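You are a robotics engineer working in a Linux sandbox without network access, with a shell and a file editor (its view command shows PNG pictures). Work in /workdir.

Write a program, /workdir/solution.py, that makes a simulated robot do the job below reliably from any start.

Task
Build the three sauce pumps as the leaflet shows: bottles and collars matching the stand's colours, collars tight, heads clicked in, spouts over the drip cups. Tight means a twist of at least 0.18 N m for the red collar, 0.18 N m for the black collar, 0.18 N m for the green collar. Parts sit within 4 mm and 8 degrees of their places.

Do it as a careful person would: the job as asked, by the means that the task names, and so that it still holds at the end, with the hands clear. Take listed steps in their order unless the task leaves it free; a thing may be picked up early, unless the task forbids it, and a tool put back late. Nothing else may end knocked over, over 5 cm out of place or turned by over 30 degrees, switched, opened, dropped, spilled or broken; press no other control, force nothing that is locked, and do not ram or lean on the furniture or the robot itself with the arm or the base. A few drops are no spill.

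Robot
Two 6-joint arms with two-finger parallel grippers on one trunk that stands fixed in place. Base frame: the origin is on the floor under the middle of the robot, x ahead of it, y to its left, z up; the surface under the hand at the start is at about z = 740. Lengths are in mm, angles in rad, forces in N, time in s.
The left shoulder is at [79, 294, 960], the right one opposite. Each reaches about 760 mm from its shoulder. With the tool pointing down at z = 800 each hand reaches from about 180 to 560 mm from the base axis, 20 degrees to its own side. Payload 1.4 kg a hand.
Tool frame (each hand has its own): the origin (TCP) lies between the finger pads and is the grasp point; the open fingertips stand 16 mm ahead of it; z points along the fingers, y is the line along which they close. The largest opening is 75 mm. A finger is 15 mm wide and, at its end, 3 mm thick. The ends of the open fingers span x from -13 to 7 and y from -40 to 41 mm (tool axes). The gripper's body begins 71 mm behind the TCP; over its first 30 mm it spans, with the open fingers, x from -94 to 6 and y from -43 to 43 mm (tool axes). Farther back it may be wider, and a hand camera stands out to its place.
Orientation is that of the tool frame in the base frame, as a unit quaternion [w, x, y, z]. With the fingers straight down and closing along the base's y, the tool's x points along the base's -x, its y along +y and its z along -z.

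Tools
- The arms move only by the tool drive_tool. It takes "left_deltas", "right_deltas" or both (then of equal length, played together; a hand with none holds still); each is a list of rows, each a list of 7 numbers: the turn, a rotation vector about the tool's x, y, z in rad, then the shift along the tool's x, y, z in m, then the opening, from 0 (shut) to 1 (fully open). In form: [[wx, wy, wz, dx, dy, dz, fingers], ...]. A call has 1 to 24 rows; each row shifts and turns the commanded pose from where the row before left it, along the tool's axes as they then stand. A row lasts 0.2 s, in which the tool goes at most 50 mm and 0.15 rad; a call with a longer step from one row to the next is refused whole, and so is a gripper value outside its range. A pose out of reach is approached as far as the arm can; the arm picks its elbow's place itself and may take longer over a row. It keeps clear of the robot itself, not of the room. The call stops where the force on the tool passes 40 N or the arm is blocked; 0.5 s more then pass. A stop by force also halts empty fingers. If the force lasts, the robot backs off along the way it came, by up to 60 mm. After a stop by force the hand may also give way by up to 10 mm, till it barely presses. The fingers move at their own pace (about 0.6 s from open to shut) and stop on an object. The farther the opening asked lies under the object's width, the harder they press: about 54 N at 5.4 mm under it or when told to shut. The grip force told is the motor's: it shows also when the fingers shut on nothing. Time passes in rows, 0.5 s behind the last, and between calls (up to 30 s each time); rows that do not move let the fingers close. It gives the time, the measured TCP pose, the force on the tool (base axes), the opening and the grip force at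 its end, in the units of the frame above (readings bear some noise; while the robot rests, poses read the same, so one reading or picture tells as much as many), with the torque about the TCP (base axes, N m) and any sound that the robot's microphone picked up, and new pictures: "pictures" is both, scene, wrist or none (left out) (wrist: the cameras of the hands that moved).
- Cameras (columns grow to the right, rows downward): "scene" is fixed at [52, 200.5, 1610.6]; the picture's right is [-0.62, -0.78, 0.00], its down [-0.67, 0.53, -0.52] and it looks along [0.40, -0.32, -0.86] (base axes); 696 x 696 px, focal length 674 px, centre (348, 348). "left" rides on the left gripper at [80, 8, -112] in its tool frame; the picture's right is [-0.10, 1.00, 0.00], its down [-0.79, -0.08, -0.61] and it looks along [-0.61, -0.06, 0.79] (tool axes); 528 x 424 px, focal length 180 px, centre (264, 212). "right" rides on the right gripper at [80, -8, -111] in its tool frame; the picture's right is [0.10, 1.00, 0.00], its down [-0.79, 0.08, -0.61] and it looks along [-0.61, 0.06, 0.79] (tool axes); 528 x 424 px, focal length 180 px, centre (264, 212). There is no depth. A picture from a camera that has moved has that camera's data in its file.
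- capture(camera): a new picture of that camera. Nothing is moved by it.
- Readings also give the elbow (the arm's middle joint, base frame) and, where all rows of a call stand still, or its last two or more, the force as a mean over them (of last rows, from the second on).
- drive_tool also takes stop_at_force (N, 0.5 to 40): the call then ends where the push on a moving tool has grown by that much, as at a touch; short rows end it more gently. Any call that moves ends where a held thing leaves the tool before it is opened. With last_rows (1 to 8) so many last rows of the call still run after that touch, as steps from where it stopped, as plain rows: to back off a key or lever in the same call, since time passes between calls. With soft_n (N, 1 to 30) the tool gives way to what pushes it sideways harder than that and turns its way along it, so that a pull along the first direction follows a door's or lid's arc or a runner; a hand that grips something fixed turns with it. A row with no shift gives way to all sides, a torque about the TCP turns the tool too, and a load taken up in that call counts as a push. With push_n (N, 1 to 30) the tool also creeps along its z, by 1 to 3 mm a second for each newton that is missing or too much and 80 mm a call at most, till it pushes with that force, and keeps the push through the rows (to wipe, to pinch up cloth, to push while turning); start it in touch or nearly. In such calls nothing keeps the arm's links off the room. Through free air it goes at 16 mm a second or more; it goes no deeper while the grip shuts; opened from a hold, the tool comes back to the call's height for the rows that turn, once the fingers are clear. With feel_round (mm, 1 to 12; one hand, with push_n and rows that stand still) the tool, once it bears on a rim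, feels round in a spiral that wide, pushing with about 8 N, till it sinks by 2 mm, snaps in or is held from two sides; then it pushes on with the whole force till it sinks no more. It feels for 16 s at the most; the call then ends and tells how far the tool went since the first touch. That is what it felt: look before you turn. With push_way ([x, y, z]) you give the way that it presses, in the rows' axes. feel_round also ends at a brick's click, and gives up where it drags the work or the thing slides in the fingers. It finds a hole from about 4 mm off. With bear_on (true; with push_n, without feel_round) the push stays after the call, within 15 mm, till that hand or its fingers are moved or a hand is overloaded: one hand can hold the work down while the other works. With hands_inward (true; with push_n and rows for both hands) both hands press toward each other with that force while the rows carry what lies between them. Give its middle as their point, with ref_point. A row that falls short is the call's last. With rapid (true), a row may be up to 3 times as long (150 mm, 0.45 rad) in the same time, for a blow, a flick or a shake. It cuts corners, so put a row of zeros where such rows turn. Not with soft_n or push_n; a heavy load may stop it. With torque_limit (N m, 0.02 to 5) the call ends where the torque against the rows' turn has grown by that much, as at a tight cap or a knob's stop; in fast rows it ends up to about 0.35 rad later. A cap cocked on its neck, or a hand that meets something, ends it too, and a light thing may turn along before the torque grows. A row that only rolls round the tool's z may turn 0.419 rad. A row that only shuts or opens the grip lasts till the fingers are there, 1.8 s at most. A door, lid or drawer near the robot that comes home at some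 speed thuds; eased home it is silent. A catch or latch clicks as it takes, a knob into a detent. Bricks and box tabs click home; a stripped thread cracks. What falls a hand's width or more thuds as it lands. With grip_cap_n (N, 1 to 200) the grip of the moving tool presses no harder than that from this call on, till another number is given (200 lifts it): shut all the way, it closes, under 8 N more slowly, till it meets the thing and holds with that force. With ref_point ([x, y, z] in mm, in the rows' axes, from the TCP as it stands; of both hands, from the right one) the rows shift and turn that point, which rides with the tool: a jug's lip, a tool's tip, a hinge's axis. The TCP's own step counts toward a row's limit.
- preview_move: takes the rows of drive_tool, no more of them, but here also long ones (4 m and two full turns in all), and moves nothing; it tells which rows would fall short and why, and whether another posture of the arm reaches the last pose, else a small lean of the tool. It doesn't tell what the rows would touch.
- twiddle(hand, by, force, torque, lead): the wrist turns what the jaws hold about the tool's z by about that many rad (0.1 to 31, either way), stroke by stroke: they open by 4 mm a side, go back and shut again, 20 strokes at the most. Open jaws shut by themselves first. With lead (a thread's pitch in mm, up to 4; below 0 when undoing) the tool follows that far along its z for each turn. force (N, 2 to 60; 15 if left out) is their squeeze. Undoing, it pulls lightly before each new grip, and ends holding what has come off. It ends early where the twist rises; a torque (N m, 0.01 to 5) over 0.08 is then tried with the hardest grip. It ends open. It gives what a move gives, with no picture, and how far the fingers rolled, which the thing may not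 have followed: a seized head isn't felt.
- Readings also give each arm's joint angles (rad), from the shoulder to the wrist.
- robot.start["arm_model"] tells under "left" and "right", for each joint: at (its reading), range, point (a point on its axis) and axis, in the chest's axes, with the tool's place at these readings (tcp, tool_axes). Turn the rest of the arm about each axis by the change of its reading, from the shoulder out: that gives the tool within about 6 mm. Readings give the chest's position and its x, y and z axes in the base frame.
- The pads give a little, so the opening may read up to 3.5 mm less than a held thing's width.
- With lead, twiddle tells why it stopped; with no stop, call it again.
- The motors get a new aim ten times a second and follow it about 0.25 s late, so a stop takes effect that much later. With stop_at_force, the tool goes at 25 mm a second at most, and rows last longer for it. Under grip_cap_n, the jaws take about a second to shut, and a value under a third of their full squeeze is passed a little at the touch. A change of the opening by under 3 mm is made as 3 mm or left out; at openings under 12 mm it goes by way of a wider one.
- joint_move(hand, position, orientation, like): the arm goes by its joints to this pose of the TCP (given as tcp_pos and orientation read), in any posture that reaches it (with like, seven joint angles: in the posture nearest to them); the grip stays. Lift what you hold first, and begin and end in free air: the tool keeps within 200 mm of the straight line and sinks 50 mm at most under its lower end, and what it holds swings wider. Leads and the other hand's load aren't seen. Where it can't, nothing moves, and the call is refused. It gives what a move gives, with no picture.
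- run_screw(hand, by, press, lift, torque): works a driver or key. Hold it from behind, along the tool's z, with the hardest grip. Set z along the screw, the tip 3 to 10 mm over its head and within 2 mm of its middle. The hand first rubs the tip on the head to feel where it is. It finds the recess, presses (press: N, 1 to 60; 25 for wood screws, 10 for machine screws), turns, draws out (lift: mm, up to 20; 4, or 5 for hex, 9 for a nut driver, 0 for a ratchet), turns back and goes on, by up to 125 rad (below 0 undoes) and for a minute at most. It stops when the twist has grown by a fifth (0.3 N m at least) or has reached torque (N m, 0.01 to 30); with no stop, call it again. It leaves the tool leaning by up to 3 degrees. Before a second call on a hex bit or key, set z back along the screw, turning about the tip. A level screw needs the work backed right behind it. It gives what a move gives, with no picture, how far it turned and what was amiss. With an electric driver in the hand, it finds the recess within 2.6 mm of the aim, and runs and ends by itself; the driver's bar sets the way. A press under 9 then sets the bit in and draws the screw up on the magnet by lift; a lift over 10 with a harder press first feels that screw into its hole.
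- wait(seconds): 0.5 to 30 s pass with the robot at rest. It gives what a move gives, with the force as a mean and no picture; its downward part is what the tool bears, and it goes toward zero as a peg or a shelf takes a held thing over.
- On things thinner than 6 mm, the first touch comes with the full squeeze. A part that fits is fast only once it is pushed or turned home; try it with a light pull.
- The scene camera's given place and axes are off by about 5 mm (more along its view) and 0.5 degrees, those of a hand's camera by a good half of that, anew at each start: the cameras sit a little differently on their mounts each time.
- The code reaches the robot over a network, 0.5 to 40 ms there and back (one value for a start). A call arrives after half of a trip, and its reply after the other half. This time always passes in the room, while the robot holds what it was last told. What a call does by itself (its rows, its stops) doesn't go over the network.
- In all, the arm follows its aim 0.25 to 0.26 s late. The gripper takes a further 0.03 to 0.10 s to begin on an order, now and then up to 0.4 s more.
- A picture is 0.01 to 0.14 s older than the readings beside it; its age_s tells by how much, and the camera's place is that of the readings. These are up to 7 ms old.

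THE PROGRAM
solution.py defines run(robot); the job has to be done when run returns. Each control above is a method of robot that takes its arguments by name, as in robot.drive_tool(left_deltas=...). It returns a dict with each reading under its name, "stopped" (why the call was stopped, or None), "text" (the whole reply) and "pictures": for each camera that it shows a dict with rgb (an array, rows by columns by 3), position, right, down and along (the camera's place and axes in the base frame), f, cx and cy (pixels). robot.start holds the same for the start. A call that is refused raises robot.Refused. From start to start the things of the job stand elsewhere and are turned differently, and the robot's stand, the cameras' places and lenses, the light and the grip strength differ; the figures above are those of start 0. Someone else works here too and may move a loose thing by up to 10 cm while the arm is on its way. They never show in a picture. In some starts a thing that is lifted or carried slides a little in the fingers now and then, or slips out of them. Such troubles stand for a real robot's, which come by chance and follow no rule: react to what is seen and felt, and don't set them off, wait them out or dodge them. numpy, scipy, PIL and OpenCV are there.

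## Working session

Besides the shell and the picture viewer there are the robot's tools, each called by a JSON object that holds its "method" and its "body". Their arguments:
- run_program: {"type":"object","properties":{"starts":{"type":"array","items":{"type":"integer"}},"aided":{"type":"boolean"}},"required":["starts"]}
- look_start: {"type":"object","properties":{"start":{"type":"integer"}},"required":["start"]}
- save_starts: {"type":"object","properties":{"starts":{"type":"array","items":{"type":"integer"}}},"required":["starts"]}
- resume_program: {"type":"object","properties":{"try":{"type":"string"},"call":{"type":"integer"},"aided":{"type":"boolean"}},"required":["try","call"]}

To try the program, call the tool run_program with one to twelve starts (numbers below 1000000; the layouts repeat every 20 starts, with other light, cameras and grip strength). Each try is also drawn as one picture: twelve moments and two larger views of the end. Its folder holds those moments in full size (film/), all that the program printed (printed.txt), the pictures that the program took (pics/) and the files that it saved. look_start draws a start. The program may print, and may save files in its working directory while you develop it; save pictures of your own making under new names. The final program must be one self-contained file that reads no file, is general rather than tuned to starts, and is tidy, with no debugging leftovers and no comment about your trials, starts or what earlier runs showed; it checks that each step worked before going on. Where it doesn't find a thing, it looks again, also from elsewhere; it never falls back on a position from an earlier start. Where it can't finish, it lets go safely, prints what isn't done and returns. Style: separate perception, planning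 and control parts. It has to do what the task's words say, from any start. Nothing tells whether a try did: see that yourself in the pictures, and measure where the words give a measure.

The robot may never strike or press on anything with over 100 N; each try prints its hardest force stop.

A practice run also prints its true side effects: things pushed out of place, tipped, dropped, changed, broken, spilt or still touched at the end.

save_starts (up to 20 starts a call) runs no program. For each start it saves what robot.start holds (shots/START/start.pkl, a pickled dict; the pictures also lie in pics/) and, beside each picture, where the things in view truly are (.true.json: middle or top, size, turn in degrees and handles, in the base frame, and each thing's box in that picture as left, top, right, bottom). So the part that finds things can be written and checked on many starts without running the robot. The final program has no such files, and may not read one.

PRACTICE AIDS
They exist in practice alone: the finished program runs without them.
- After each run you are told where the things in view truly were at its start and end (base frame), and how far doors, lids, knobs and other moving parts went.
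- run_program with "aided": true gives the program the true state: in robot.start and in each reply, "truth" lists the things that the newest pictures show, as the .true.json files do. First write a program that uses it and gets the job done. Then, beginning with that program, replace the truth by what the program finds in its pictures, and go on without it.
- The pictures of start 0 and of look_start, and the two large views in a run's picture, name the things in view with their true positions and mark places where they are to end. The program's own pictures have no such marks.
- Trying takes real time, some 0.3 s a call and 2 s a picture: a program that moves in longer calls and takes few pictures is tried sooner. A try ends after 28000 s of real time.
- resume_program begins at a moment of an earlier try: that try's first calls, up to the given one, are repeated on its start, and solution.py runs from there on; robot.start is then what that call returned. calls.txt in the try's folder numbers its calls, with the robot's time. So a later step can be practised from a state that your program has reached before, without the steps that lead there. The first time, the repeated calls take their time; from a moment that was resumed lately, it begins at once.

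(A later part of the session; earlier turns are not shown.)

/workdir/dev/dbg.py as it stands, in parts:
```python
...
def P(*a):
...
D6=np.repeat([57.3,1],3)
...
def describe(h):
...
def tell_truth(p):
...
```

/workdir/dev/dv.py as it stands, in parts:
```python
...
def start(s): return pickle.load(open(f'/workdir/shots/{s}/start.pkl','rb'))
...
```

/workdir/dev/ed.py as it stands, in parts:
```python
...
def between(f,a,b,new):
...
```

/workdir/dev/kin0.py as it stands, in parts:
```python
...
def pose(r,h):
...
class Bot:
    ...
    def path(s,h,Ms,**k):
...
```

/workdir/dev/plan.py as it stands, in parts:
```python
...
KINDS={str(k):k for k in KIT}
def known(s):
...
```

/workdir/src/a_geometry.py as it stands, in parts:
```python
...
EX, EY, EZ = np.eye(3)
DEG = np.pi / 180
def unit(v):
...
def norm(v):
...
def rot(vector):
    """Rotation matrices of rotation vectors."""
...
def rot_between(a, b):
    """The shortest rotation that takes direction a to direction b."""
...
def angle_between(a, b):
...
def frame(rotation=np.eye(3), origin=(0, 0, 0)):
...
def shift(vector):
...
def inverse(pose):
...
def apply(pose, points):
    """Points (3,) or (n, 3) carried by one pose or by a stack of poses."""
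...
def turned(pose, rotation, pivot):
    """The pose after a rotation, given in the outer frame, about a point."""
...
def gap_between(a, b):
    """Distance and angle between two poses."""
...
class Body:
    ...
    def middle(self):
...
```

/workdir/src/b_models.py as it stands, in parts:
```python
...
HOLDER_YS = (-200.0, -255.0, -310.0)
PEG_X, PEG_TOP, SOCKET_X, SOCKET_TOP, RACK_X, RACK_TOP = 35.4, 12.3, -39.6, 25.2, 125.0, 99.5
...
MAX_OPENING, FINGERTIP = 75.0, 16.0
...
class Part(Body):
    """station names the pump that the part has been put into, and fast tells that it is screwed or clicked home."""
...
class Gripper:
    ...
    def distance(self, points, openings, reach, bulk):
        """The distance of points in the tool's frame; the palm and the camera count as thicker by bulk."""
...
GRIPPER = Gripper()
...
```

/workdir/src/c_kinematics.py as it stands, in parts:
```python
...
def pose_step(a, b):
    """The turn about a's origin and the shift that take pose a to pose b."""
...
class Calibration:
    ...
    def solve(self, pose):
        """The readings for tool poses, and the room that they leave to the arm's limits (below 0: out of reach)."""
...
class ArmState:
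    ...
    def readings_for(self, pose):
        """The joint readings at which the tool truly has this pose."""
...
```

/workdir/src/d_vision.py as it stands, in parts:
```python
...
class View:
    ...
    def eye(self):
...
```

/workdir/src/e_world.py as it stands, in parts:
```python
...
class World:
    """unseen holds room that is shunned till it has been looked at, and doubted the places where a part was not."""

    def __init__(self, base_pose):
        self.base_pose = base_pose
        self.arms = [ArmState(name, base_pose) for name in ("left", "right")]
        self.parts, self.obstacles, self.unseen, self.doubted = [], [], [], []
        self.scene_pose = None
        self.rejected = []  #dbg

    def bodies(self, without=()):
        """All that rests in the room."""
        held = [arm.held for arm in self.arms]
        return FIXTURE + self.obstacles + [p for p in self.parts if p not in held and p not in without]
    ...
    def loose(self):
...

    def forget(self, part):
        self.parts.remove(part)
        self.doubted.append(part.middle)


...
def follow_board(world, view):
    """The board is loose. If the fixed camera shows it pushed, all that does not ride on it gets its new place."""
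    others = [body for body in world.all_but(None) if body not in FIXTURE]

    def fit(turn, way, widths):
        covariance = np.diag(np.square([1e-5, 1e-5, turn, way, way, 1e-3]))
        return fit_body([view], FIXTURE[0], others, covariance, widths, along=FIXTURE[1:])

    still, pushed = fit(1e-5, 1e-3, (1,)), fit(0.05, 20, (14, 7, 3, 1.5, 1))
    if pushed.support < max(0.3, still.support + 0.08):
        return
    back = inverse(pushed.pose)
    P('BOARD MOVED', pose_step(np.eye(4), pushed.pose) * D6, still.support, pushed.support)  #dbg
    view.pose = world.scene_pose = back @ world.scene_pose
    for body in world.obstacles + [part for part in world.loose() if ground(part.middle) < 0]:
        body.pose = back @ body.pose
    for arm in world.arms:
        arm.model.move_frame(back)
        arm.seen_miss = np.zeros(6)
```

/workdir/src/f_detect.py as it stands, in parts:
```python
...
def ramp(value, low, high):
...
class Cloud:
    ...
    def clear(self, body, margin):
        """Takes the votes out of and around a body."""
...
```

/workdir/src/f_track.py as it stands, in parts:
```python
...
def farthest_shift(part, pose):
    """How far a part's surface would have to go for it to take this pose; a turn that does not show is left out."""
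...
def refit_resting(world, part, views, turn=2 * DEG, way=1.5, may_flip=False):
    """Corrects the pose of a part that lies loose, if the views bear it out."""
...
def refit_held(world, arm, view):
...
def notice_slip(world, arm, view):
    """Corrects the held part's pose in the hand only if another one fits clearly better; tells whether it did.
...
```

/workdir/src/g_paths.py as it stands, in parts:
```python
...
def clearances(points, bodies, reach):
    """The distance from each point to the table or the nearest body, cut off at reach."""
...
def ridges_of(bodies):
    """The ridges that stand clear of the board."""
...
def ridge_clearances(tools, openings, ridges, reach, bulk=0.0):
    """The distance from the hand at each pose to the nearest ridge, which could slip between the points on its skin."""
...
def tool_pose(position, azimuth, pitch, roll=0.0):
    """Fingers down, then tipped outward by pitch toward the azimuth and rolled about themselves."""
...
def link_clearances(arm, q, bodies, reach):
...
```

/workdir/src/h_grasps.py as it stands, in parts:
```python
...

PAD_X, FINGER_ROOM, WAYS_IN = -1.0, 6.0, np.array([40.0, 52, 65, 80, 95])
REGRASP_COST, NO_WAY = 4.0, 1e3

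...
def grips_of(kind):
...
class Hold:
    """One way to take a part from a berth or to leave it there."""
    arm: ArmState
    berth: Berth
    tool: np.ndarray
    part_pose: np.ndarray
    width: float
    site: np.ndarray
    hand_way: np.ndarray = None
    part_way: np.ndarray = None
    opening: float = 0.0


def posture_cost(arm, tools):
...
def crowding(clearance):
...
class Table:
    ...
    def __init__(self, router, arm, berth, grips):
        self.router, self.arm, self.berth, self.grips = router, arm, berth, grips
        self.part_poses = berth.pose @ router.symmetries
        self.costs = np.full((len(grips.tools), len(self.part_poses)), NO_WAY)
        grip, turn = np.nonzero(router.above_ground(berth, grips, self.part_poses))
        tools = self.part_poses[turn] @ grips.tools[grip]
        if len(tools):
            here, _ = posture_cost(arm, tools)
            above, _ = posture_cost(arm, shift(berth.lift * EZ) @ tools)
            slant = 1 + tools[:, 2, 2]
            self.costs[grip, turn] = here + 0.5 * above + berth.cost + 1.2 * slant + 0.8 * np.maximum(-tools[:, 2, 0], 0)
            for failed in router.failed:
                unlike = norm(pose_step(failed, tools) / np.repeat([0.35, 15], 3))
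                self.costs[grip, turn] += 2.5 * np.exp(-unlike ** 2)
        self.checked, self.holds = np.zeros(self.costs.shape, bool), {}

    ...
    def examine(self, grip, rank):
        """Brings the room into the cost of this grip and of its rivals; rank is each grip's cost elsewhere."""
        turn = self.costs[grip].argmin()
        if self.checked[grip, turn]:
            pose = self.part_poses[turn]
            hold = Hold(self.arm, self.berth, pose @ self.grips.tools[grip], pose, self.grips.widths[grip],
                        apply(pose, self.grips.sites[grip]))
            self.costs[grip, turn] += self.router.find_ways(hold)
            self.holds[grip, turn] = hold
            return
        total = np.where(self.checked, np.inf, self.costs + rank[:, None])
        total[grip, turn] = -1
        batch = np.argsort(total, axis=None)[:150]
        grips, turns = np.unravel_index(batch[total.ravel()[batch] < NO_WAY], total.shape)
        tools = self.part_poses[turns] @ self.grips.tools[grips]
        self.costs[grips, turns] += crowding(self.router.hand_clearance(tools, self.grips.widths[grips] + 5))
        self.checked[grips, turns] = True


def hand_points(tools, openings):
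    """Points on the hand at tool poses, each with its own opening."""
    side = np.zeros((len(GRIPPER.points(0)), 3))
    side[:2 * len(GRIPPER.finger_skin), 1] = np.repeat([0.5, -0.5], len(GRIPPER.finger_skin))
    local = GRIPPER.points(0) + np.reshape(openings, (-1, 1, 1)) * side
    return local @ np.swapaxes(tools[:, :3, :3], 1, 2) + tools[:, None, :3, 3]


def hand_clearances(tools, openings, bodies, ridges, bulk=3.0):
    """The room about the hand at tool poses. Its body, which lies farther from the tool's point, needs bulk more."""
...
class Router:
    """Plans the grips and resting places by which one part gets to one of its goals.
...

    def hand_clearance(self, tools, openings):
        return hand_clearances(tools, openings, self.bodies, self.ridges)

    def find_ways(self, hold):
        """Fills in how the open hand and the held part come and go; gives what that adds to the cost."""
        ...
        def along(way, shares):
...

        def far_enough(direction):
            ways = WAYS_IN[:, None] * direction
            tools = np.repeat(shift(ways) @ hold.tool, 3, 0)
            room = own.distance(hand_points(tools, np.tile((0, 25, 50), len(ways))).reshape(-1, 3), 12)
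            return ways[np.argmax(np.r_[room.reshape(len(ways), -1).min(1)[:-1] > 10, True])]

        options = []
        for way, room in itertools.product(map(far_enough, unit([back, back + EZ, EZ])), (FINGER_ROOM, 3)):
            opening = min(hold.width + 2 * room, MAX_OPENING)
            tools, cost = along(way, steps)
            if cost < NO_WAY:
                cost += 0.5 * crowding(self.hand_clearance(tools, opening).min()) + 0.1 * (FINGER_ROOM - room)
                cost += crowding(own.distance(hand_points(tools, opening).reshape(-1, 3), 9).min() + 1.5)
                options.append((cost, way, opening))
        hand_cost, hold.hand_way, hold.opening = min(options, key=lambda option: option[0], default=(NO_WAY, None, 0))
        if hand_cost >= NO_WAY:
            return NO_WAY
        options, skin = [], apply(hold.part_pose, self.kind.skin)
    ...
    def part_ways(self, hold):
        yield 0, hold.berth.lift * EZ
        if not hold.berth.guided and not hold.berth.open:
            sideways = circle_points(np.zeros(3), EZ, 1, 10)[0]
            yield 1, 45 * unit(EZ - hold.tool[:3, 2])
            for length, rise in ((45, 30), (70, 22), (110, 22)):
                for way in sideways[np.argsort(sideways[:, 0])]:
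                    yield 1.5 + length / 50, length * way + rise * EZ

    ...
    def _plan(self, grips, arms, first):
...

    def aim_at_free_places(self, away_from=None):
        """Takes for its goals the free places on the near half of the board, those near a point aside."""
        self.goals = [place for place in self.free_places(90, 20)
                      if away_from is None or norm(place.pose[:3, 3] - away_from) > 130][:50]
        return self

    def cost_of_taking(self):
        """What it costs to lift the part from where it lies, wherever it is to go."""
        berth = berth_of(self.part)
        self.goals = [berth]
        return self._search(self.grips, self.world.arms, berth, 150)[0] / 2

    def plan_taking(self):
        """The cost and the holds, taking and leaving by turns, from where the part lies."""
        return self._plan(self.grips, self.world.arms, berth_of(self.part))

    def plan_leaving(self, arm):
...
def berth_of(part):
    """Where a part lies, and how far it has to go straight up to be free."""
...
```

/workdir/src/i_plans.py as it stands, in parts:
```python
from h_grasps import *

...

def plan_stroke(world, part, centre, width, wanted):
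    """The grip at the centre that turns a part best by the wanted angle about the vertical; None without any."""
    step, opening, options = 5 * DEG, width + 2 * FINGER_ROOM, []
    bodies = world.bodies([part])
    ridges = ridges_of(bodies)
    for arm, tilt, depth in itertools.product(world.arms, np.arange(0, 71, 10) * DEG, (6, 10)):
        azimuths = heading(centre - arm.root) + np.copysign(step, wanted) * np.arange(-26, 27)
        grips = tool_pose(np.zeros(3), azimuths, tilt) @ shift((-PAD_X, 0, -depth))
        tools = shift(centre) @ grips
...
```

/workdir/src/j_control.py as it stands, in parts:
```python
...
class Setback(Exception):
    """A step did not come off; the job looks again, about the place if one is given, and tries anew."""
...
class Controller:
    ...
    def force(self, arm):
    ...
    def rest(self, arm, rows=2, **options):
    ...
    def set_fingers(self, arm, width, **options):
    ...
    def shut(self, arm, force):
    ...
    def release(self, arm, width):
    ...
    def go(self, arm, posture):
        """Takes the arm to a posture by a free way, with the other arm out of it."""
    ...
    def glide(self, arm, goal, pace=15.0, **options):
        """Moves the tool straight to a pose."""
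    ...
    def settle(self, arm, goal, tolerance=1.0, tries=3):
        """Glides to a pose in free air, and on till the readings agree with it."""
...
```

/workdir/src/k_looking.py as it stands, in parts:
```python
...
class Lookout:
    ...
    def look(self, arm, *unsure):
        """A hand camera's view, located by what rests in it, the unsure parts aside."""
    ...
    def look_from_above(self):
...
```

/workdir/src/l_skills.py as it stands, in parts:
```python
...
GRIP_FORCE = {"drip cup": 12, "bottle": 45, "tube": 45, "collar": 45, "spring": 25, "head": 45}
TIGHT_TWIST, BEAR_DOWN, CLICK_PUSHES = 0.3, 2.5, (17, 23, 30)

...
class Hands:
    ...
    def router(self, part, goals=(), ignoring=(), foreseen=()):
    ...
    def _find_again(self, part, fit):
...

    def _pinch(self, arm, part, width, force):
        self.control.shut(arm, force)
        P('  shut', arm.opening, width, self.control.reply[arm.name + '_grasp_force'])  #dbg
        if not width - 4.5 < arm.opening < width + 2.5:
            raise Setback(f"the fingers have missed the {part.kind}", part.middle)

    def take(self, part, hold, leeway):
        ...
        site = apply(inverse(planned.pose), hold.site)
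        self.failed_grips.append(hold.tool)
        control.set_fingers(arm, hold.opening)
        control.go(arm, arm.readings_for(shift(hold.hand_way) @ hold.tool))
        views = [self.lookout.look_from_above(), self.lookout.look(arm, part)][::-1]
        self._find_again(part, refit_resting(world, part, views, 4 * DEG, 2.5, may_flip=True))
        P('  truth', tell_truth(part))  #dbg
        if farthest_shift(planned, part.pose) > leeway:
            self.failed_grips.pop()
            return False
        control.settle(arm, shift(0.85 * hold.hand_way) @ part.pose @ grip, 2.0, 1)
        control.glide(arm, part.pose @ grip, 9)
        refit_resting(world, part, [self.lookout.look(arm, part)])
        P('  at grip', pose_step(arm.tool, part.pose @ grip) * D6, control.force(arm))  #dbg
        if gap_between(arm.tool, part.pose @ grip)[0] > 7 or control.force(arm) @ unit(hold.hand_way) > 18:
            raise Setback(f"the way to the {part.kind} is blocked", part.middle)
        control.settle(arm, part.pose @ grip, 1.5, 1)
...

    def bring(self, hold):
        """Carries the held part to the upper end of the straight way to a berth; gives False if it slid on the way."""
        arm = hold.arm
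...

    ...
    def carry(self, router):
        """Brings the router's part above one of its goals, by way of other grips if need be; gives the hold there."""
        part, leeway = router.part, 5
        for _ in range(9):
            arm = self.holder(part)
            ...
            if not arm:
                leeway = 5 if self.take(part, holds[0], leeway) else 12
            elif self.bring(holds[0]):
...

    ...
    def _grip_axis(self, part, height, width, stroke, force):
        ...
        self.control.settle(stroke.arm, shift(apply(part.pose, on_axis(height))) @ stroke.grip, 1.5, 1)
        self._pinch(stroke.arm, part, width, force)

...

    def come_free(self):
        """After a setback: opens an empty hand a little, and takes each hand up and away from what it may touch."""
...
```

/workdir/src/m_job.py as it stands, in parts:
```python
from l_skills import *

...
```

```bash
cd /workdir
sed -n 8,36p src/f_track.py; sed -n 124,133p src/f_track.py; sed -n 213,298p src/f_detect.py; ls runs/036_start1/cp | sort -n | tr '\n' ' '; grep TASK runs/036_start1/out.txt | grep spring; sed -n 1,60p dev/mk.py | grep -n "resume" 
```

```text
def farthest_shift(part, pose):
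    """How far a part's surface would have to go for it to take this pose; a turn that does not show is left out."""
    if not part.kind.turns:
        pose = frame(rot_between(part.pose[:3, 2], pose[:3, 2]) @ part.pose[:3, :3], pose[:3, 3])
    return norm(apply(pose, part.kind.corners) - apply(part.pose, part.kind.corners)).max()


def refit_resting(world, part, views, turn=2 * DEG, way=1.5, may_flip=False):
    """Corrects the pose of a part that lies loose, if the views bear it out."""
    scene = world.all_but(part)
    fit = fit_part(views, part, scene, turn, way, (3, 1.5, 1, 0.7))
    if may_flip and part.kind.name in ("bottle", "drip cup", "collar"):
        rival = fit_part(views, Part(part.kind, flipped(part.kind, part.pose)), scene, turn, 2 * way, COARSE)
        P('  flip', fit.support, rival.support)  #dbg
        upright_bias = 0.05 * np.sign(np.round(part.pose[2, 2]))
        fit = rival if rival.support > max(0.4, fit.support + 0.02 + upright_bias) else fit
    if may_flip and part.kind is HEAD:
        rivals = [fit_part(views, Part(HEAD, pose), scene, 4 * turn, way, COARSE) for pose in spun(part.pose, 10)]
        rival = max(rivals, key=lambda fit: fit.merit)
        P('  spin', fit.merit, rival.merit)  #dbg
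        fit = rival if rival.merit > fit.merit + 0.05 * fit.count else fit
    P('  refit', part.kind, pose_step(part.pose @ shift(part.shape.centre), fit.pose @ shift(part.shape.centre)) * D6, fit.count, fit.support)  #dbg
    if fit.good:
        part.pose = fit.pose
    snap(views[0], [part], world.bodies(), 'refit', part.middle)  #dbg
    return fit

def check_loose_parts(world, views, low, high):
    """Corrects the loose parts between two corners, and strikes out those that the views show to be gone."""
    for part in world.loose():
        near = best_views(views, part, 5) if (part.middle > low).all() and (part.middle < high).all() else []
        if near:
            fit = refit_resting(world, part, near, 4 * DEG, 2.5, may_flip=True)
            if fit.count > 60 and fit.support < 0.3:
                world.parts.remove(part)
                P('  struck out', part.kind, part.middle)  #dbg

def best_views(views, body, count):
    """The views that show the most of a body."""
    def worth(view):
        pixels, depth = view.project(body.middle)
        shown = view.inside(pixels, depth, -30) and len(Edges(view, [body], FIXTURE + [body]))
        return shown * view.focal / (abs(depth) + 100)

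    worths = np.array([worth(view) for view in views])
    return [views[k] for k in np.argsort(-worths)[:count] if worths[k] > 0]


def laid_to_rest(kind, pose):
    """The nearest pose at which the part lies still on the ground, or stands plumb in a holder."""
    pose = turned(pose, rot_between(kind.nearest_rest(pose), EZ), apply(pose, kind.anchor))
    hover = kind.hover(pose)
    return shift(-hover * EZ) @ pose if hover < 4 else pose


def flipped(kind, pose):
    return turned(pose, rot(np.pi * pose[:3, 0]), apply(pose, kind.shape.centre))


def spun(pose, count):
    """The pose turned about its own axis, in so many steps all round."""
    return pose @ upright(np.zeros(3), np.arange(1, count) * 2 * np.pi / count)


def fit_part(views, part, scene, turn, way, widths):
    """The best fit near the part's pose; one at rest is preferred to a free one that is hardly better."""
    free = fit_body(views, part, scene, spread(turn, way), widths)
    resting = laid_to_rest(part.kind, free.pose)
    if gap_between(resting, free.pose)[1] > 2.5 * turn:
        return free
    level = fit_body(views, Body(part.shape, resting), scene, np.diag(np.r_[0.004, 0.004, turn, way, way, 0.4] ** 2),
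                     widths[-3:])
    level.support += 0.03
    return max(free, level, key=lambda fit: fit.support)


def find_parts(world, views, wanted, low, high):
    """Adds to the world those of the wanted kinds, all of one material, that the views show."""
    scene, random = world.bodies(), np.random.default_rng(0)
    cloud = Cloud([Evidence(view, scene) for view in views], wanted[0].material, low, high, 4.0)
    for body in scene:
        cloud.clear(body, 0)
    wanted, found = list(wanted), []
    groups = [[option for kind in dict.fromkeys(wanted) for option in cloud.matches(kind, peak, random)]
              for peak in cloud.peaks(wanted[0].thickness, 4 + 2 * len(wanted))]
    while wanted and groups:
        groups = [sorted(((cloud.likeness(kind, pose), kind, pose) for _, kind, pose in group if kind in wanted),
                         key=lambda option: -option[0]) for group in groups]
        groups = sorted(filter(None, groups), key=lambda group: group[0][0])
        if not groups or groups[-1][0][0] < -0.1:
            break
        rivals = groups.pop()
        rivals = [option[1:] for option in rivals[:4] if option[0] > rivals[0][0] - 0.25]
        if rivals[0][0].turns != 1:
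            kind, pose = rivals[0]
            rivals.append((kind, flipped(kind, pose)))
        rivals += [(kind, turn) for kind, pose in rivals if kind is HEAD for turn in spun(pose, 2)]
        near, judged = best_views(views, Part(*rivals[0]), 7), []
        for kind, pose in rivals:
            fit = fit_part(near, Part(kind, pose), scene, 0.2, 4, (3, 1.5, 1, 0.7))
            judged.append((2 * fit.support + cloud.likeness(kind, fit.pose), fit, kind))
        merit, fit, kind = max(judged, key=lambda entry: entry[0])
        part = Part(kind, fit.pose)
        part.debug = (merit, fit.support, fit.count, sorted(round(j[0], 2) for j in judged))  #dbg
        doubts = sum(norm(part.middle - place) < 15 for place in world.doubted)
        if merit > 0.95 + 0.15 * doubts and fit.support > 0.3:
            found.append(part)
            wanted.remove(kind)
            scene.append(part)
            cloud.clear(part, 6)
        else:  #dbg
            world.rejected.append(part)  #dbg
    world.parts += found
    for part in found: P('  found', part.kind, part.middle, 'up', part.pose[2, 2], np.array(part.debug[:2]) * 10, tell_truth(part))  #dbg


def find_missing(world, views, low, high, names=tuple(FITTINGS)):
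    """Adds to the world the missing parts, of these names, that the views show between two corners."""
    for name in ("bottle", "drip cup", "collar", "tube", "spring"):
        missing = [kind for kind in world.missing() if kind.name in names]
        missing = [kind for kind in missing if kind.name == name or (name, kind) == ("tube", HEAD)]
        for material in dict.fromkeys(kind.material for kind in missing):
            find_parts(world, views, [kind for kind in missing if kind.material == material], low, high)
50.pkl 75.pkl 100.pkl 163.pkl 188.pkl 217.pkl 245.pkl 271.pkl 299.pkl 328.pkl 355.pkl 381.pkl 412.pkl 479.pkl 509.pkl 576.pkl 608.pkl 675.pkl 713.pkl 746.pkl 793.pkl 828.pkl 846.pkl 890.pkl 908.pkl 944.pkl [ 675   854s cpu  72] TASK spring red place
[ 713   895s cpu  76] TASK spring black place
[ 746   925s cpu  79] TASK spring green place
2:mk.py resume RUN CALL -> the same, starting from a checkpoint
```

```bash
cd /workdir && dev/e <<'E'
sub('e_world','''    """unseen holds room that is shunned till it has been looked at, and doubted the places where a part was not."""
''','''    """unseen holds room that is shunned till it has been looked at, and doubted the places where a part was not.

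    first_place is the pose at which the board lay at the start.
    """
''')
sub('e_world','''        self.scene_pose = None
''','''        self.scene_pose, self.first_place = None, np.eye(4)
''')
sub('e_world','''    def forget(self, part):''','''    def board_shift(self):
        """How far the rack has come from its first place."""
        rack = np.array([RACK_X, HOLDER_YS[1], 0])
        return norm(apply(self.first_place, rack) - rack)

    def forget(self, part):''')
sub('e_world','''    view.pose = world.scene_pose = back @ world.scene_pose
    for body in world.obstacles + [part''','''    view.pose = world.scene_pose = back @ world.scene_pose
    world.first_place = back @ world.first_place
    for body in world.obstacles + world.unseen + [part''')

sub('h_grasps','''REGRASP_COST, NO_WAY = 4.0, 1e3''','''REGRASP_COST, AWKWARD_COST, NO_WAY = 4.0, 16.0, 1e3
MOST_SKEW, DEEPEST = 28 * DEG, 13.0''')
sub('h_grasps','''    """One way to take a part from a berth or to leave it there."""''','''    """One way to take a part from a berth or to leave it there.

    closing is the direction in the part that the pads will draw into line with themselves.
    """''')
sub('h_grasps','''    site: np.ndarray
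    hand_way''','''    site: np.ndarray
    closing: np.ndarray
    hand_way''')
sub('h_grasps','''            self.costs[grip, turn] = here + 0.5 * above + berth.cost + 1.2 * slant + 0.8 * np.maximum(-tools[:, 2, 0], 0)
            for failed in router.failed:
                unlike = norm(pose_step(failed, tools) / np.repeat([0.35, 15], 3))
                self.costs[grip, turn] += 2.5 * np.exp(-unlike ** 2)
''','''            hooked = 8 * ramp(np.abs(tools[:, 2, 1]), 0.25, 0.6) * berth.guided
            self.costs[grip, turn] = (here + 0.5 * above + berth.cost + 1.2 * slant + hooked + router.bad_memories(tools)
                                      + 0.8 * np.maximum(-tools[:, 2, 0], 0))
''')
sub('h_grasps','''            hold = Hold(self.arm, self.berth, pose @ self.grips.tools[grip], pose, self.grips.widths[grip],
                        apply(pose, self.grips.sites[grip]))
''','''            tool = pose @ self.grips.tools[grip]
            hold = Hold(self.arm, self.berth, tool, pose, self.grips.widths[grip], apply(pose, self.grips.sites[grip]),
                        tool[:3, 1])
''')
sub('h_grasps','''    def hand_clearance(self, tools, openings):
''','''    def bad_memories(self, tools):
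        """What it costs that these tool poses are like ones that have failed."""
        return sum(2.5 * np.exp(-norm(pose_step(failed, tools) / np.repeat([0.35, 15], 3)) ** 2) for failed in self.failed)

    def hand_clearance(self, tools, openings):
''')
between('h_grasps','        def far_enough(direction):','            tools, cost = along(way, steps)','''        def far_enough(direction):
            """The shortest way after which the hand may open, shut or rise without meeting the part."""
            for way in WAYS_IN[:, None] * direction:
                tools = shift(way + np.outer((0, 0, 0, 15, 30, 45), EZ)) @ hold.tool
                if own.distance(hand_points(tools, (0, 25, 50, *[span + 10] * 3)).reshape(-1, 3), 12).min() > 10:
                    return [way]
            return []

        options, span = [], skewed_width(hold.width, hold.tool, hold.closing)
        for way, room in itertools.product(sum(map(far_enough, unit([back, back + EZ, EZ])), []), (FINGER_ROOM, 3)):
            opening = min(span + 2 * room, MAX_OPENING)
''')
sub('h_grasps','np.array([40.0, 52, 65, 80, 95])','np.array([40.0, 52, 65, 80, 95, 115])')
sub('h_grasps','''            yield 1, 45 * unit(EZ - hold.tool[:3, 2])
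''','''            yield 1, 45 * unit(EZ - hold.tool[:3, 2])
            yield 2, 22 * unit(EZ - hold.tool[:3, 2])
            yield 2, 18 * EZ
''')
sub('h_grasps','''def hand_points(tools, openings):''','''def skewed_width(width, tools, closings):
    """How wide a part is for pads that stand askew to it."""
    return width + 14 * np.sin(angle_between(tools[..., :3, 1], closings))


def hand_points(tools, openings):''')
sub('h_grasps','''    def aim_at_free_places(''','''    def _breed(self, arm, berth):
        """Holds for a tight spot, the best first: grips of the table that are turned and shifted bit by bit to fit."""
        random, count = self.random, 12000
        grip = random.integers(len(self.grips.tools), size=count)
        poses = berth.pose @ random.choice(self.symmetries, count)
        plain, widths = poses @ self.grips.tools[grip], self.grips.widths[grip]
        sites = (poses @ shift(self.grips.sites[grip]))[:, :3, 3]
        depths = np.sum((sites - plain[:, :3, 3]) * plain[:, :3, 2], -1)
        low, high = np.array([*[-MOST_SKEW] * 3, -4, 0, 3]), np.array([*[MOST_SKEW] * 3, 3, 0, DEEPEST])

        def tools_of(k, genes):
            return frame(plain[k, :3, :3] @ rot(genes[:, :3]), sites[k]) @ shift(-genes[:, 3:])

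        def judge(k, genes):
            tools = tools_of(k, genes)
            (q, room), openings = arm.model.solve(tools), skewed_width(widths[k], tools, plain[k, :3, 1]) + 7
            points, skew = hand_points(tools, openings), angle_between(tools[:, :3, 1], plain[k, :3, 1])
            around = clearances(points, self.bodies, 6)
            own = self.part.distance(points.reshape(-1, 3), 6).reshape(len(k), -1).min(1)
            free = np.min([around.min(1), ridge_clearances(tools, openings, self.ridges, 6) - 1, 2 * own,
                           link_clearances(arm, q, self.bodies, 15) - 6, 100 * (room - 0.025)], 0)
            return (free - 0.004 * np.maximum(3 - around, 0).sum(1) - 8 * skew ** 2 - 9 * (skew > MOST_SKEW)
                    - 0.4 * self.grips.costs[grip[k]] - 0.5 * self.bad_memories(tools))

        genes = np.c_[random.normal(0, 0.12, (count, 3)), np.full(count, PAD_X), np.zeros(count), depths]
        tools = tools_of(np.arange(count), genes)
        k = np.flatnonzero((arm.model.solve(tools)[1] > -0.04) & (apply(tools, GRIPPER.extremes)[..., 2].min(1) > -16))[:700]
        if not len(k):
            return []
        genes, merits = genes[k], judge(k, genes[k])
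        for age, survivors in enumerate(np.repeat((48, 30, 18), 6)):
            best = np.argsort(-merits)[:survivors]
            k, genes, merits = k[best], genes[best], merits[best]
            young = np.clip(genes + 0.89 ** age * random.normal(0, (0.12, 0.12, 0.12, 2, 0, 2), (5, len(k), 6)), low, high)
            rivals = np.vstack([merits, judge(np.tile(k, 5), young.reshape(-1, 6)).reshape(5, -1)])
            genes, merits = np.vstack([genes[None], young])[rivals.argmax(0), np.arange(len(k))], rivals.max(0)
        return [(merit, Hold(arm, berth, tool, poses[j], widths[j], sites[j], plain[j, :3, 1]))
                for merit, j, tool in zip(merits, k, tools_of(k, genes)) if merit > -4]

    def _snatch(self, berth):
        """The cost and the one hold that gets the part out of a tight spot, wherever it goes from there."""
        bred = [entry for arm in self.world.arms for entry in self._breed(arm, berth)]
        return min([(AWKWARD_COST - merit + self.find_ways(hold), [hold]) for merit, hold in bred] + [(NO_WAY, [])],
                   key=lambda plan: plan[0])

    def aim_at_free_places(''')
sub('h_grasps','''        return self._plan(self.grips, self.world.arms, berth_of(self.part))
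''','''        berth = berth_of(self.part)
        plan = self._plan(self.grips, self.world.arms, berth)
        return plan if plan[0] < AWKWARD_COST else min(plan, self._snatch(berth), key=lambda plan: plan[0])
''')
sub('h_grasps','''"""Holds for a tight spot, the best first: grips''','''"""Holds for a tight spot, with their merits: grips''')

between('i_plans','def plan_stroke(world','def plan_stroke(world','''def plan_towing(world, way):
    """A hold on a free peg or socket, by which the board can be slid along a way; None without any."""
    bodies, options = world.bodies(), []
    pins = [(np.array([x, y, z]), width) for x, z, width in ((SOCKET_X, 17, 18.4), (PEG_X, 10, 8.6)) for y in HOLDER_YS]
    for arm, (pin, width) in itertools.product(world.arms, pins):
        if clearances(pin[None], world.loose(), 20)[0] > 15:
            azimuths, tilts = np.mgrid[-180:180:15, 0:21:10].reshape(2, -1) * DEG
            tools = tool_pose(pin, azimuths, tilts) @ shift((-PAD_X, 0, -10))
            costs = sum(posture_cost(arm, shift(offset) @ tools)[0] for offset in (0 * EZ, 50 * EZ, way))
            costs += sum(crowding(hand_clearances(shift(rise * EZ) @ tools, width + 12, bodies, ridges_of(bodies)))
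                         for rise in (0, 20, 50))
            costs += tilts + 2 * np.abs(np.cross(tools[:, :3, 1], unit(way))[:, 2]) + 8 / width + abs(pin[1] + 255) / 200
            tool = tools[costs.argmin()]
            options.append((costs.min(), Hold(arm, None, tool, None, width, pin, tool[:3, 1], 50 * EZ, None, width + 12)))
    cost, hold = min(options, key=lambda option: option[0], default=(NO_WAY, None))
    return hold if cost < NO_WAY else None


''')

between('l_skills','    def _pinch(self','    def bring(self','''    def _pinch(self, arm, name, width, force):
        self.control.shut(arm, force)
        P('  shut', arm.opening, width, self.control.reply[arm.name + '_grasp_force'])  #dbg
        if not width - 4.5 < arm.opening < width + 2.5:
            raise Setback(f"the fingers have missed the {name}", arm.tool[:3, 3])

    def take(self, part, hold, earlier):
        """Lifts a part; gives False, leaving it alone, if a close look shows that the plan no longer suits it.

        The close looks are added to the earlier ones, and the more there are, the more leeway the plan has.
        """
        arm, control, world = hold.arm, self.control, self.world
        planned = Part(part.kind, hold.part_pose)
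        part.pose, grip = planned.pose, inverse(planned.pose) @ hold.tool
        site, closing = apply(inverse(planned.pose), hold.site), hold.closing @ planned.pose[:3, :3]
        self.failed_grips.append(hold.tool)
        control.set_fingers(arm, hold.opening)
        control.go(arm, arm.readings_for(shift(hold.hand_way) @ hold.tool))
        views = [self.lookout.look_from_above(), self.lookout.look(arm, part)][::-1]
        self._find_again(part, refit_resting(world, part, views + earlier, 4 * DEG, 2.5, may_flip=True))
        P('  truth', tell_truth(part))  #dbg
        before, now = self.router(part).hand_clearance(np.array([hold.tool, part.pose @ grip]), hold.opening)
        P('  room', before, now)  #dbg
        if farthest_shift(planned, part.pose) > 5 + 7 * len(earlier) or now < min(before, 2) - 1 - len(earlier):
            earlier.append(views[0])
            self.failed_grips.pop()
            return False
        control.settle(arm, shift(0.85 * hold.hand_way) @ part.pose @ grip, 2.0, 1)
        control.glide(arm, part.pose @ grip, 9)
        refit_resting(world, part, [self.lookout.look(arm, part)])
        P('  at grip', pose_step(arm.tool, part.pose @ grip) * D6, control.force(arm))  #dbg
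        if gap_between(arm.tool, part.pose @ grip)[0] > 7 or control.force(arm) @ unit(hold.hand_way) > 18:
            raise Setback(f"the way to the {part.kind} is blocked", part.middle)
        control.settle(arm, part.pose @ grip, 1.5, 1)
        in_hand = inverse(arm.tool) @ part.pose
        in_hand = turned(in_hand, rot_between(in_hand[:3, :3] @ closing, EY), apply(in_hand, site))
        self._pinch(arm, part.kind, hold.width, GRIP_FORCE[part.kind.name])
        arm.held, arm.site, arm.held_width = part, site, arm.opening
        arm.in_hand = shift(-apply(in_hand, site)[1] * EY) @ in_hand
        refit_held(world, arm, self.lookout.look(arm))
        control.glide(arm, shift(hold.part_way) @ arm.tool)
        notice_slip(world, arm, self.lookout.look(arm))
        self.failed_grips.pop()
        earlier.clear()
        return True

''')
sub('l_skills','''        part, leeway = router.part, 5
        for _ in range(9):''','''        part, looks = router.part, []
        for _ in range(11):''')
sub('l_skills','''                leeway = 5 if self.take(part, holds[0], leeway) else 12''','''                self.take(part, holds[0], looks)''')
sub('l_skills','self._pinch(stroke.arm, part, width, force)','self._pinch(stroke.arm, part.kind, width, force)')
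sub('l_skills','''        """Lifts a part; gives False, leaving it alone, if a close look shows that the plan no longer suits it.

        The close looks are added to the earlier ones, and the more there are, the more leeway the plan has.
''','''        """Lifts a part, or leaves it alone if a close look shows that the plan no longer suits it.

        That look is added to the earlier ones, and the more of them there are, the more leeway a plan has.
''')
sub('l_skills','''            self.failed_grips.pop()
            return False
''','''            self.failed_grips.pop()
            return
''')
sub('l_skills','''        earlier.clear()
        return True
''','''        earlier.clear()
''')
sub('l_skills','''    def come_free(self):''','''    def tow_board(self, offset, enough=lambda: False):
        """Slides the board by a peg or a socket, till that is at an offset from its first place or it is enough."""
        control, world = self.control, self.world

        def way_left(pin):
            return apply(world.first_place, pin + offset) - pin

        hold = plan_towing(world, way_left(np.array([0, HOLDER_YS[1], 0])))
        if hold is None:
            raise Setback("no grip slides the board")
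        arm = hold.arm
        control.set_fingers(arm, hold.opening)
        control.go(arm, arm.readings_for(shift(hold.hand_way) @ hold.tool))
        for share in (0.4, 0):
            self.lookout.look(arm)
            control.glide(arm, shift(share * hold.hand_way) @ hold.tool, 9)
        self._pinch(arm, "peg or socket", hold.width, TOWING_GRIP)
        for _ in range(20):
            way = way_left(hold.site)
            P('  tow', way, pose_step(np.eye(4), world.first_place) * D6, control.force(arm), arm.opening)  #dbg
            if norm(way) < 1.5 or enough():
                break
            control.glide(arm, shift(way * min(1, TOWING_STEP / norm(way))) @ arm.tool, 4)
            self.lookout.look_from_above()
        control.rest(arm, 10, soft_n=2)
        P('  eased', control.force(arm))  #dbg
        control.release(arm, hold.opening)
        control.glide(arm, shift(hold.hand_way) @ arm.tool)
        self.lookout.look_from_above()
        self.lookout.look(arm)
        P('  towed', pose_step(np.eye(4), world.first_place) * D6)  #dbg

    def come_free(self):''')
sub('l_skills','''TIGHT_TWIST, BEAR_DOWN''','''TOWING_GRIP, TOWING_STEP = 45, 12.0
TIGHT_TWIST, BEAR_DOWN''')
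E
cat dev/mk.py | sed -n 1,40p; cat > /tmp/b3.py <<'E'
import sys; sys.path[:0]=['/workdir/dev']
from plan import *
C=[(0,182,-134),(3,187,-100),(8,164,-168),(8,176,-73),(9,161,-285),(10,160,-339),(11,159,-312),(13,141,-359),(18,94,-161),(18,176,-19)]
def two(c):
    s,x,y=c; W=known(s); p=min(W.parts,key=lambda p:norm(p.middle[:2]-(x,y))); o=f"{s} {p.kind} {p.middle.round()}"
    for seed in range(3):
        t=time.time(); cost,H=Router(W,p,(),np.random.default_rng(seed))._snatch(berth_of(p))
        o+=f"\n    {cost:.1f} {time.time()-t:.0f}s "+''.join(f"{dbg.describe(h)} skew {np.degrees(angle_between(h.closing,h.tool[:3,1])):.0f} way {h.hand_way.round()} {h.part_way.round()}" for h in H)
    return o
for k in KINDS.values(): grips_of(k)
from multiprocessing import Pool
for o in Pool(2).imap(two,C): print(o)
E
time python /tmp/b3.py
```

```text
"""mk.py dev            -> solution.py = one file with debug lines (snapshot of src)
mk.py resume RUN CALL -> the same, starting from a checkpoint
mk.py final          -> the self-contained program"""
import sys,glob,re
mode=sys.argv[1]; out=[]
for k,f in enumerate(sorted(glob.glob('/workdir/src/*.py'))):
    t=open(f).read()
    if k: t=re.sub(r'^from \w+ import \*\n','',t,count=1)
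    if mode=='final': t=''.join(l for l in t.splitlines(True) if not l.rstrip().endswith('#dbg'))
    out.append(t.strip('\n')+'\n')
if mode=='final': text='\n\n'.join(out)
else:
    import os,shutil,time
    d=f"/workdir/snap/{time.strftime('%d%H%M%S')}"; os.makedirs(d); [shutil.copy(f,d) for f in glob.glob('/workdir/src/*.py')]
    text=f"import sys,os; os.environ['OMP_NUM_THREADS']='1'; sys.path[:0]=['{d}','/workdir/dev']\nimport m_job,dbg,traceback,cv2\ncv2.setNumThreads(1)\n"
    body="m_job.run(R)" if mode=='dev' else f"dbg.restore('{glob.glob(f'/workdir/runs/{sys.argv[2]}*')[0]}/cp/{sys.argv[3]}.pkl',R).{sys.argv[4] if len(sys.argv)>4 else 'complete()'}"
    text+=f"def run(robot):\n    R=dbg.Counting(robot)\n    try: {body}\n    except Exception: dbg.P(traceback.format_exc()); raise\n    dbg.P('END')\n"
open(sys.argv[2] if mode=='final' and len(sys.argv)>2 else '/workdir/solution.py','w').write(text)
0 spring [ 181. -134.   -3.]
    16.4 3s r(189,-132,8 w14 tilt32) skew 20 way [-20.   7.  34.] [ 0.  0. 45.]
    16.2 3s r(187,-133,9 w14 tilt29) skew 21 way [-18.   6.  35.] [-11.   4.  44.]
    166.0 3s r(187,-133,9 w14 tilt29) skew 17 way [-19.   5.  35.] [-11.   3.  44.]
3 tube [ 187. -100.    2.]
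    1000.0 2s 
    1000.0 2s 
    1000.0 2s 
8 tube [ 164. -168.    7.]
    16.9 3s r(146,-139,19 w8 tilt15) skew 10 way [-10.   1.  39.] [ 0.  0. 45.]
    15.6 3s r(140,-122,19 w8 tilt35) skew 11 way [-7. 10. 38.] [ 0.  0. 45.]
    15.5 3s r(139,-121,18 w8 tilt38) skew 8 way [-14.  21.  32.] [ 0.  0. 45.]
8 spring [176. -73.   7.]
    12.1 3s r(158,-71,19 w14 tilt32) skew 9 way [-21.   6.  34.] [ 0.  0. 45.]
    12.0 3s r(162,-72,19 w14 tilt31) skew 1 way [-20.   2.  34.] [-12.   1.  43.]
    12.1 3s r(160,-72,16 w14 tilt31) skew 4 way [-11.   0.  39.] [ 0.  0. 45.]
9 tube [ 161. -285.    7.]
    16.6 3s r(188,-326,15 w21 tilt52) skew 10 way [-24. -21.  24.] [ 0.  0. 45.]
    15.0 3s r(191,-325,17 w21 tilt39) skew 17 way [-21. -14.  31.] [ 0.  0. 45.]
    15.0 3s r(187,-325,16 w21 tilt47) skew 1 way [-23. -18.  27.] [ 0.  0. 45.]
10 tube [ 160. -339.   10.]
    14.0 5s r(134,-285,27 w21 tilt69) skew 2 way [-22.  -2.  33.] [-14.  43.  30.]
    14.2 4s r(134,-289,26 w21 tilt67) skew 4 way [-22.   1.  33.] [-14.  43.  30.]
    14.0 4s r(134,-285,26 w21 tilt68) skew 2 way [-22.  -2.  33.] [-14.  43.  30.]
11 tube [ 159. -312.    5.]
    14.4 3s r(210,-327,15 w21 tilt39) skew 12 way [-12.  -6.  38.] [-13.  -7.  42.]
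    14.3 3s r(209,-329,16 w21 tilt42) skew 7 way [-12.  -8.  37.] [-7. -4. 21.]
    14.2 3s r(207,-328,16 w21 tilt43) skew 4 way [ 0.  0. 40.] [ 0.  0. 45.]
13 tube [ 141. -359.   12.]
    11.7 2s r(111,-364,16 w8 tilt50) skew 0 way [-29. -11.  26.] [ 0.  0. 45.]
    11.7 2s r(109,-364,18 w8 tilt53) skew 0 way [-30. -10.  24.] [ 0.  0. 45.]
    11.6 2s r(118,-362,16 w8 tilt52) skew 3 way [-30.  -9.  25.] [ 0.  0. 45.]
18 tube [  94. -161.   12.]
    1000.0 5s 
    1000.0 5s 
    1000.0 4s 
18 spring [176. -19.   7.]
    11.5 3s r(167,-21,18 w14 tilt30) skew 2 way [-20.  -4.  35.] [ 0.  0. 45.]
    11.4 3s r(162,-23,19 w14 tilt31) skew 5 way [-19.  -9.  34.] [ 0.  0. 45.]
    11.4 3s r(166,-21,17 w14 tilt30) skew 0 way [-19.  -5.  35.] [ 0.  0. 45.]Traceback (most recent call last):
  File "<stdin>", line 130, in <module>
  File "/workdir/dev/ed.py", line 6, in between
    p=_p(f); t=open(p).read(); i=t.index(a); j=len(t) if b is None else t.index(b,i+1); open(p,'w').write(t[:i]+new+t[j:])
                                                                        ~~~~~~~^^^^^^^
ValueError: substring not found

real	0m54.561s
user	1m36.964s
sys	0m0.884s
```

```bash
cd /workdir && python - <<'E' > /tmp/rest.py
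t=open('/tmp/last_edit.py').read(); i=t.index("between('i_plans'")
t=t[i:].replace("between('i_plans','def plan_stroke(world','def plan_stroke(world',","sub('i_plans','def plan_stroke(world',").replace("    return hold if cost < NO_WAY else None\n\n\n''')","    return hold if cost < NO_WAY else None\n\n\ndef plan_stroke(world''')")
print(t)
E
dev/e < /tmp/rest.py; cat > /tmp/b4.py <<'E'
import sys; sys.path[:0]=['/workdir/dev']
from plan import *
for s,x,y in [(18,94,-161),(3,187,-100)]:
    W=known(s); p=min(W.parts,key=lambda p:norm(p.middle[:2]-(x,y))); R=Router(W,p,(),np.random.default_rng(0)); b=berth_of(p)
    print([(str(q.kind),q.middle.round()) for q in W.parts if norm(q.middle-p.middle)<110], b.guided,b.lift)
    for m,h in sorted(R._breed(W.arms[1],b),key=lambda e:-e[0])[:5]: print(round(m,1),dbg.describe(h),R.find_ways(h),h.hand_way,h.part_way,h.opening)
E
python /tmp/b4.py
```

```text
[('tube', array([  94., -161.,   12.])), ('head', array([ 150., -129.,   14.])), ('tube', array([  94., -161.,   12.])), ('spring', array([146., -70.,  18.]))] False 45.0
3.9 r(75,-211,31 w21 tilt25) 1000.0 [-14.37  -9.01  36.23] None 37.66426476414761
3.8 r(76,-208,28 w21 tilt22) 1000.0 [-14.26  -3.47  37.21] None 37.2696305614811
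3.8 r(75,-210,30 w21 tilt19) 1000.0 [-12.54   4.27  37.74] None 37.227401232367974
3.7 r(74,-215,28 w21 tilt38) 1000.0 [-15.72 -18.94  31.53] None 37.548248773294326
3.7 r(74,-215,27 w21 tilt23) 1000.0 [-13.88  -7.22  36.81] None 37.75855777687821
[('tube', array([ 187., -100.,    2.]))] False 45.0
-1.0 r(185,-153,15 w21 tilt55) 1000.0 [-31.82   7.58  23.03] None 35.09544796502557
-1.2 r(184,-144,17 w21 tilt49) 1000.0 [-29.93  -2.7   26.4 ] None 38.51138673961317
-1.3 r(183,-152,16 w21 tilt55) 1000.0 [-18.35   2.45  35.46] None 30.96892072874183
-2.2 r(183,-146,16 w21 tilt51) 1000.0 [-30.66  -4.59  25.28] None 38.438731955583506
-2.3 r(184,-152,16 w21 tilt52) 1000.0 None None 0
```

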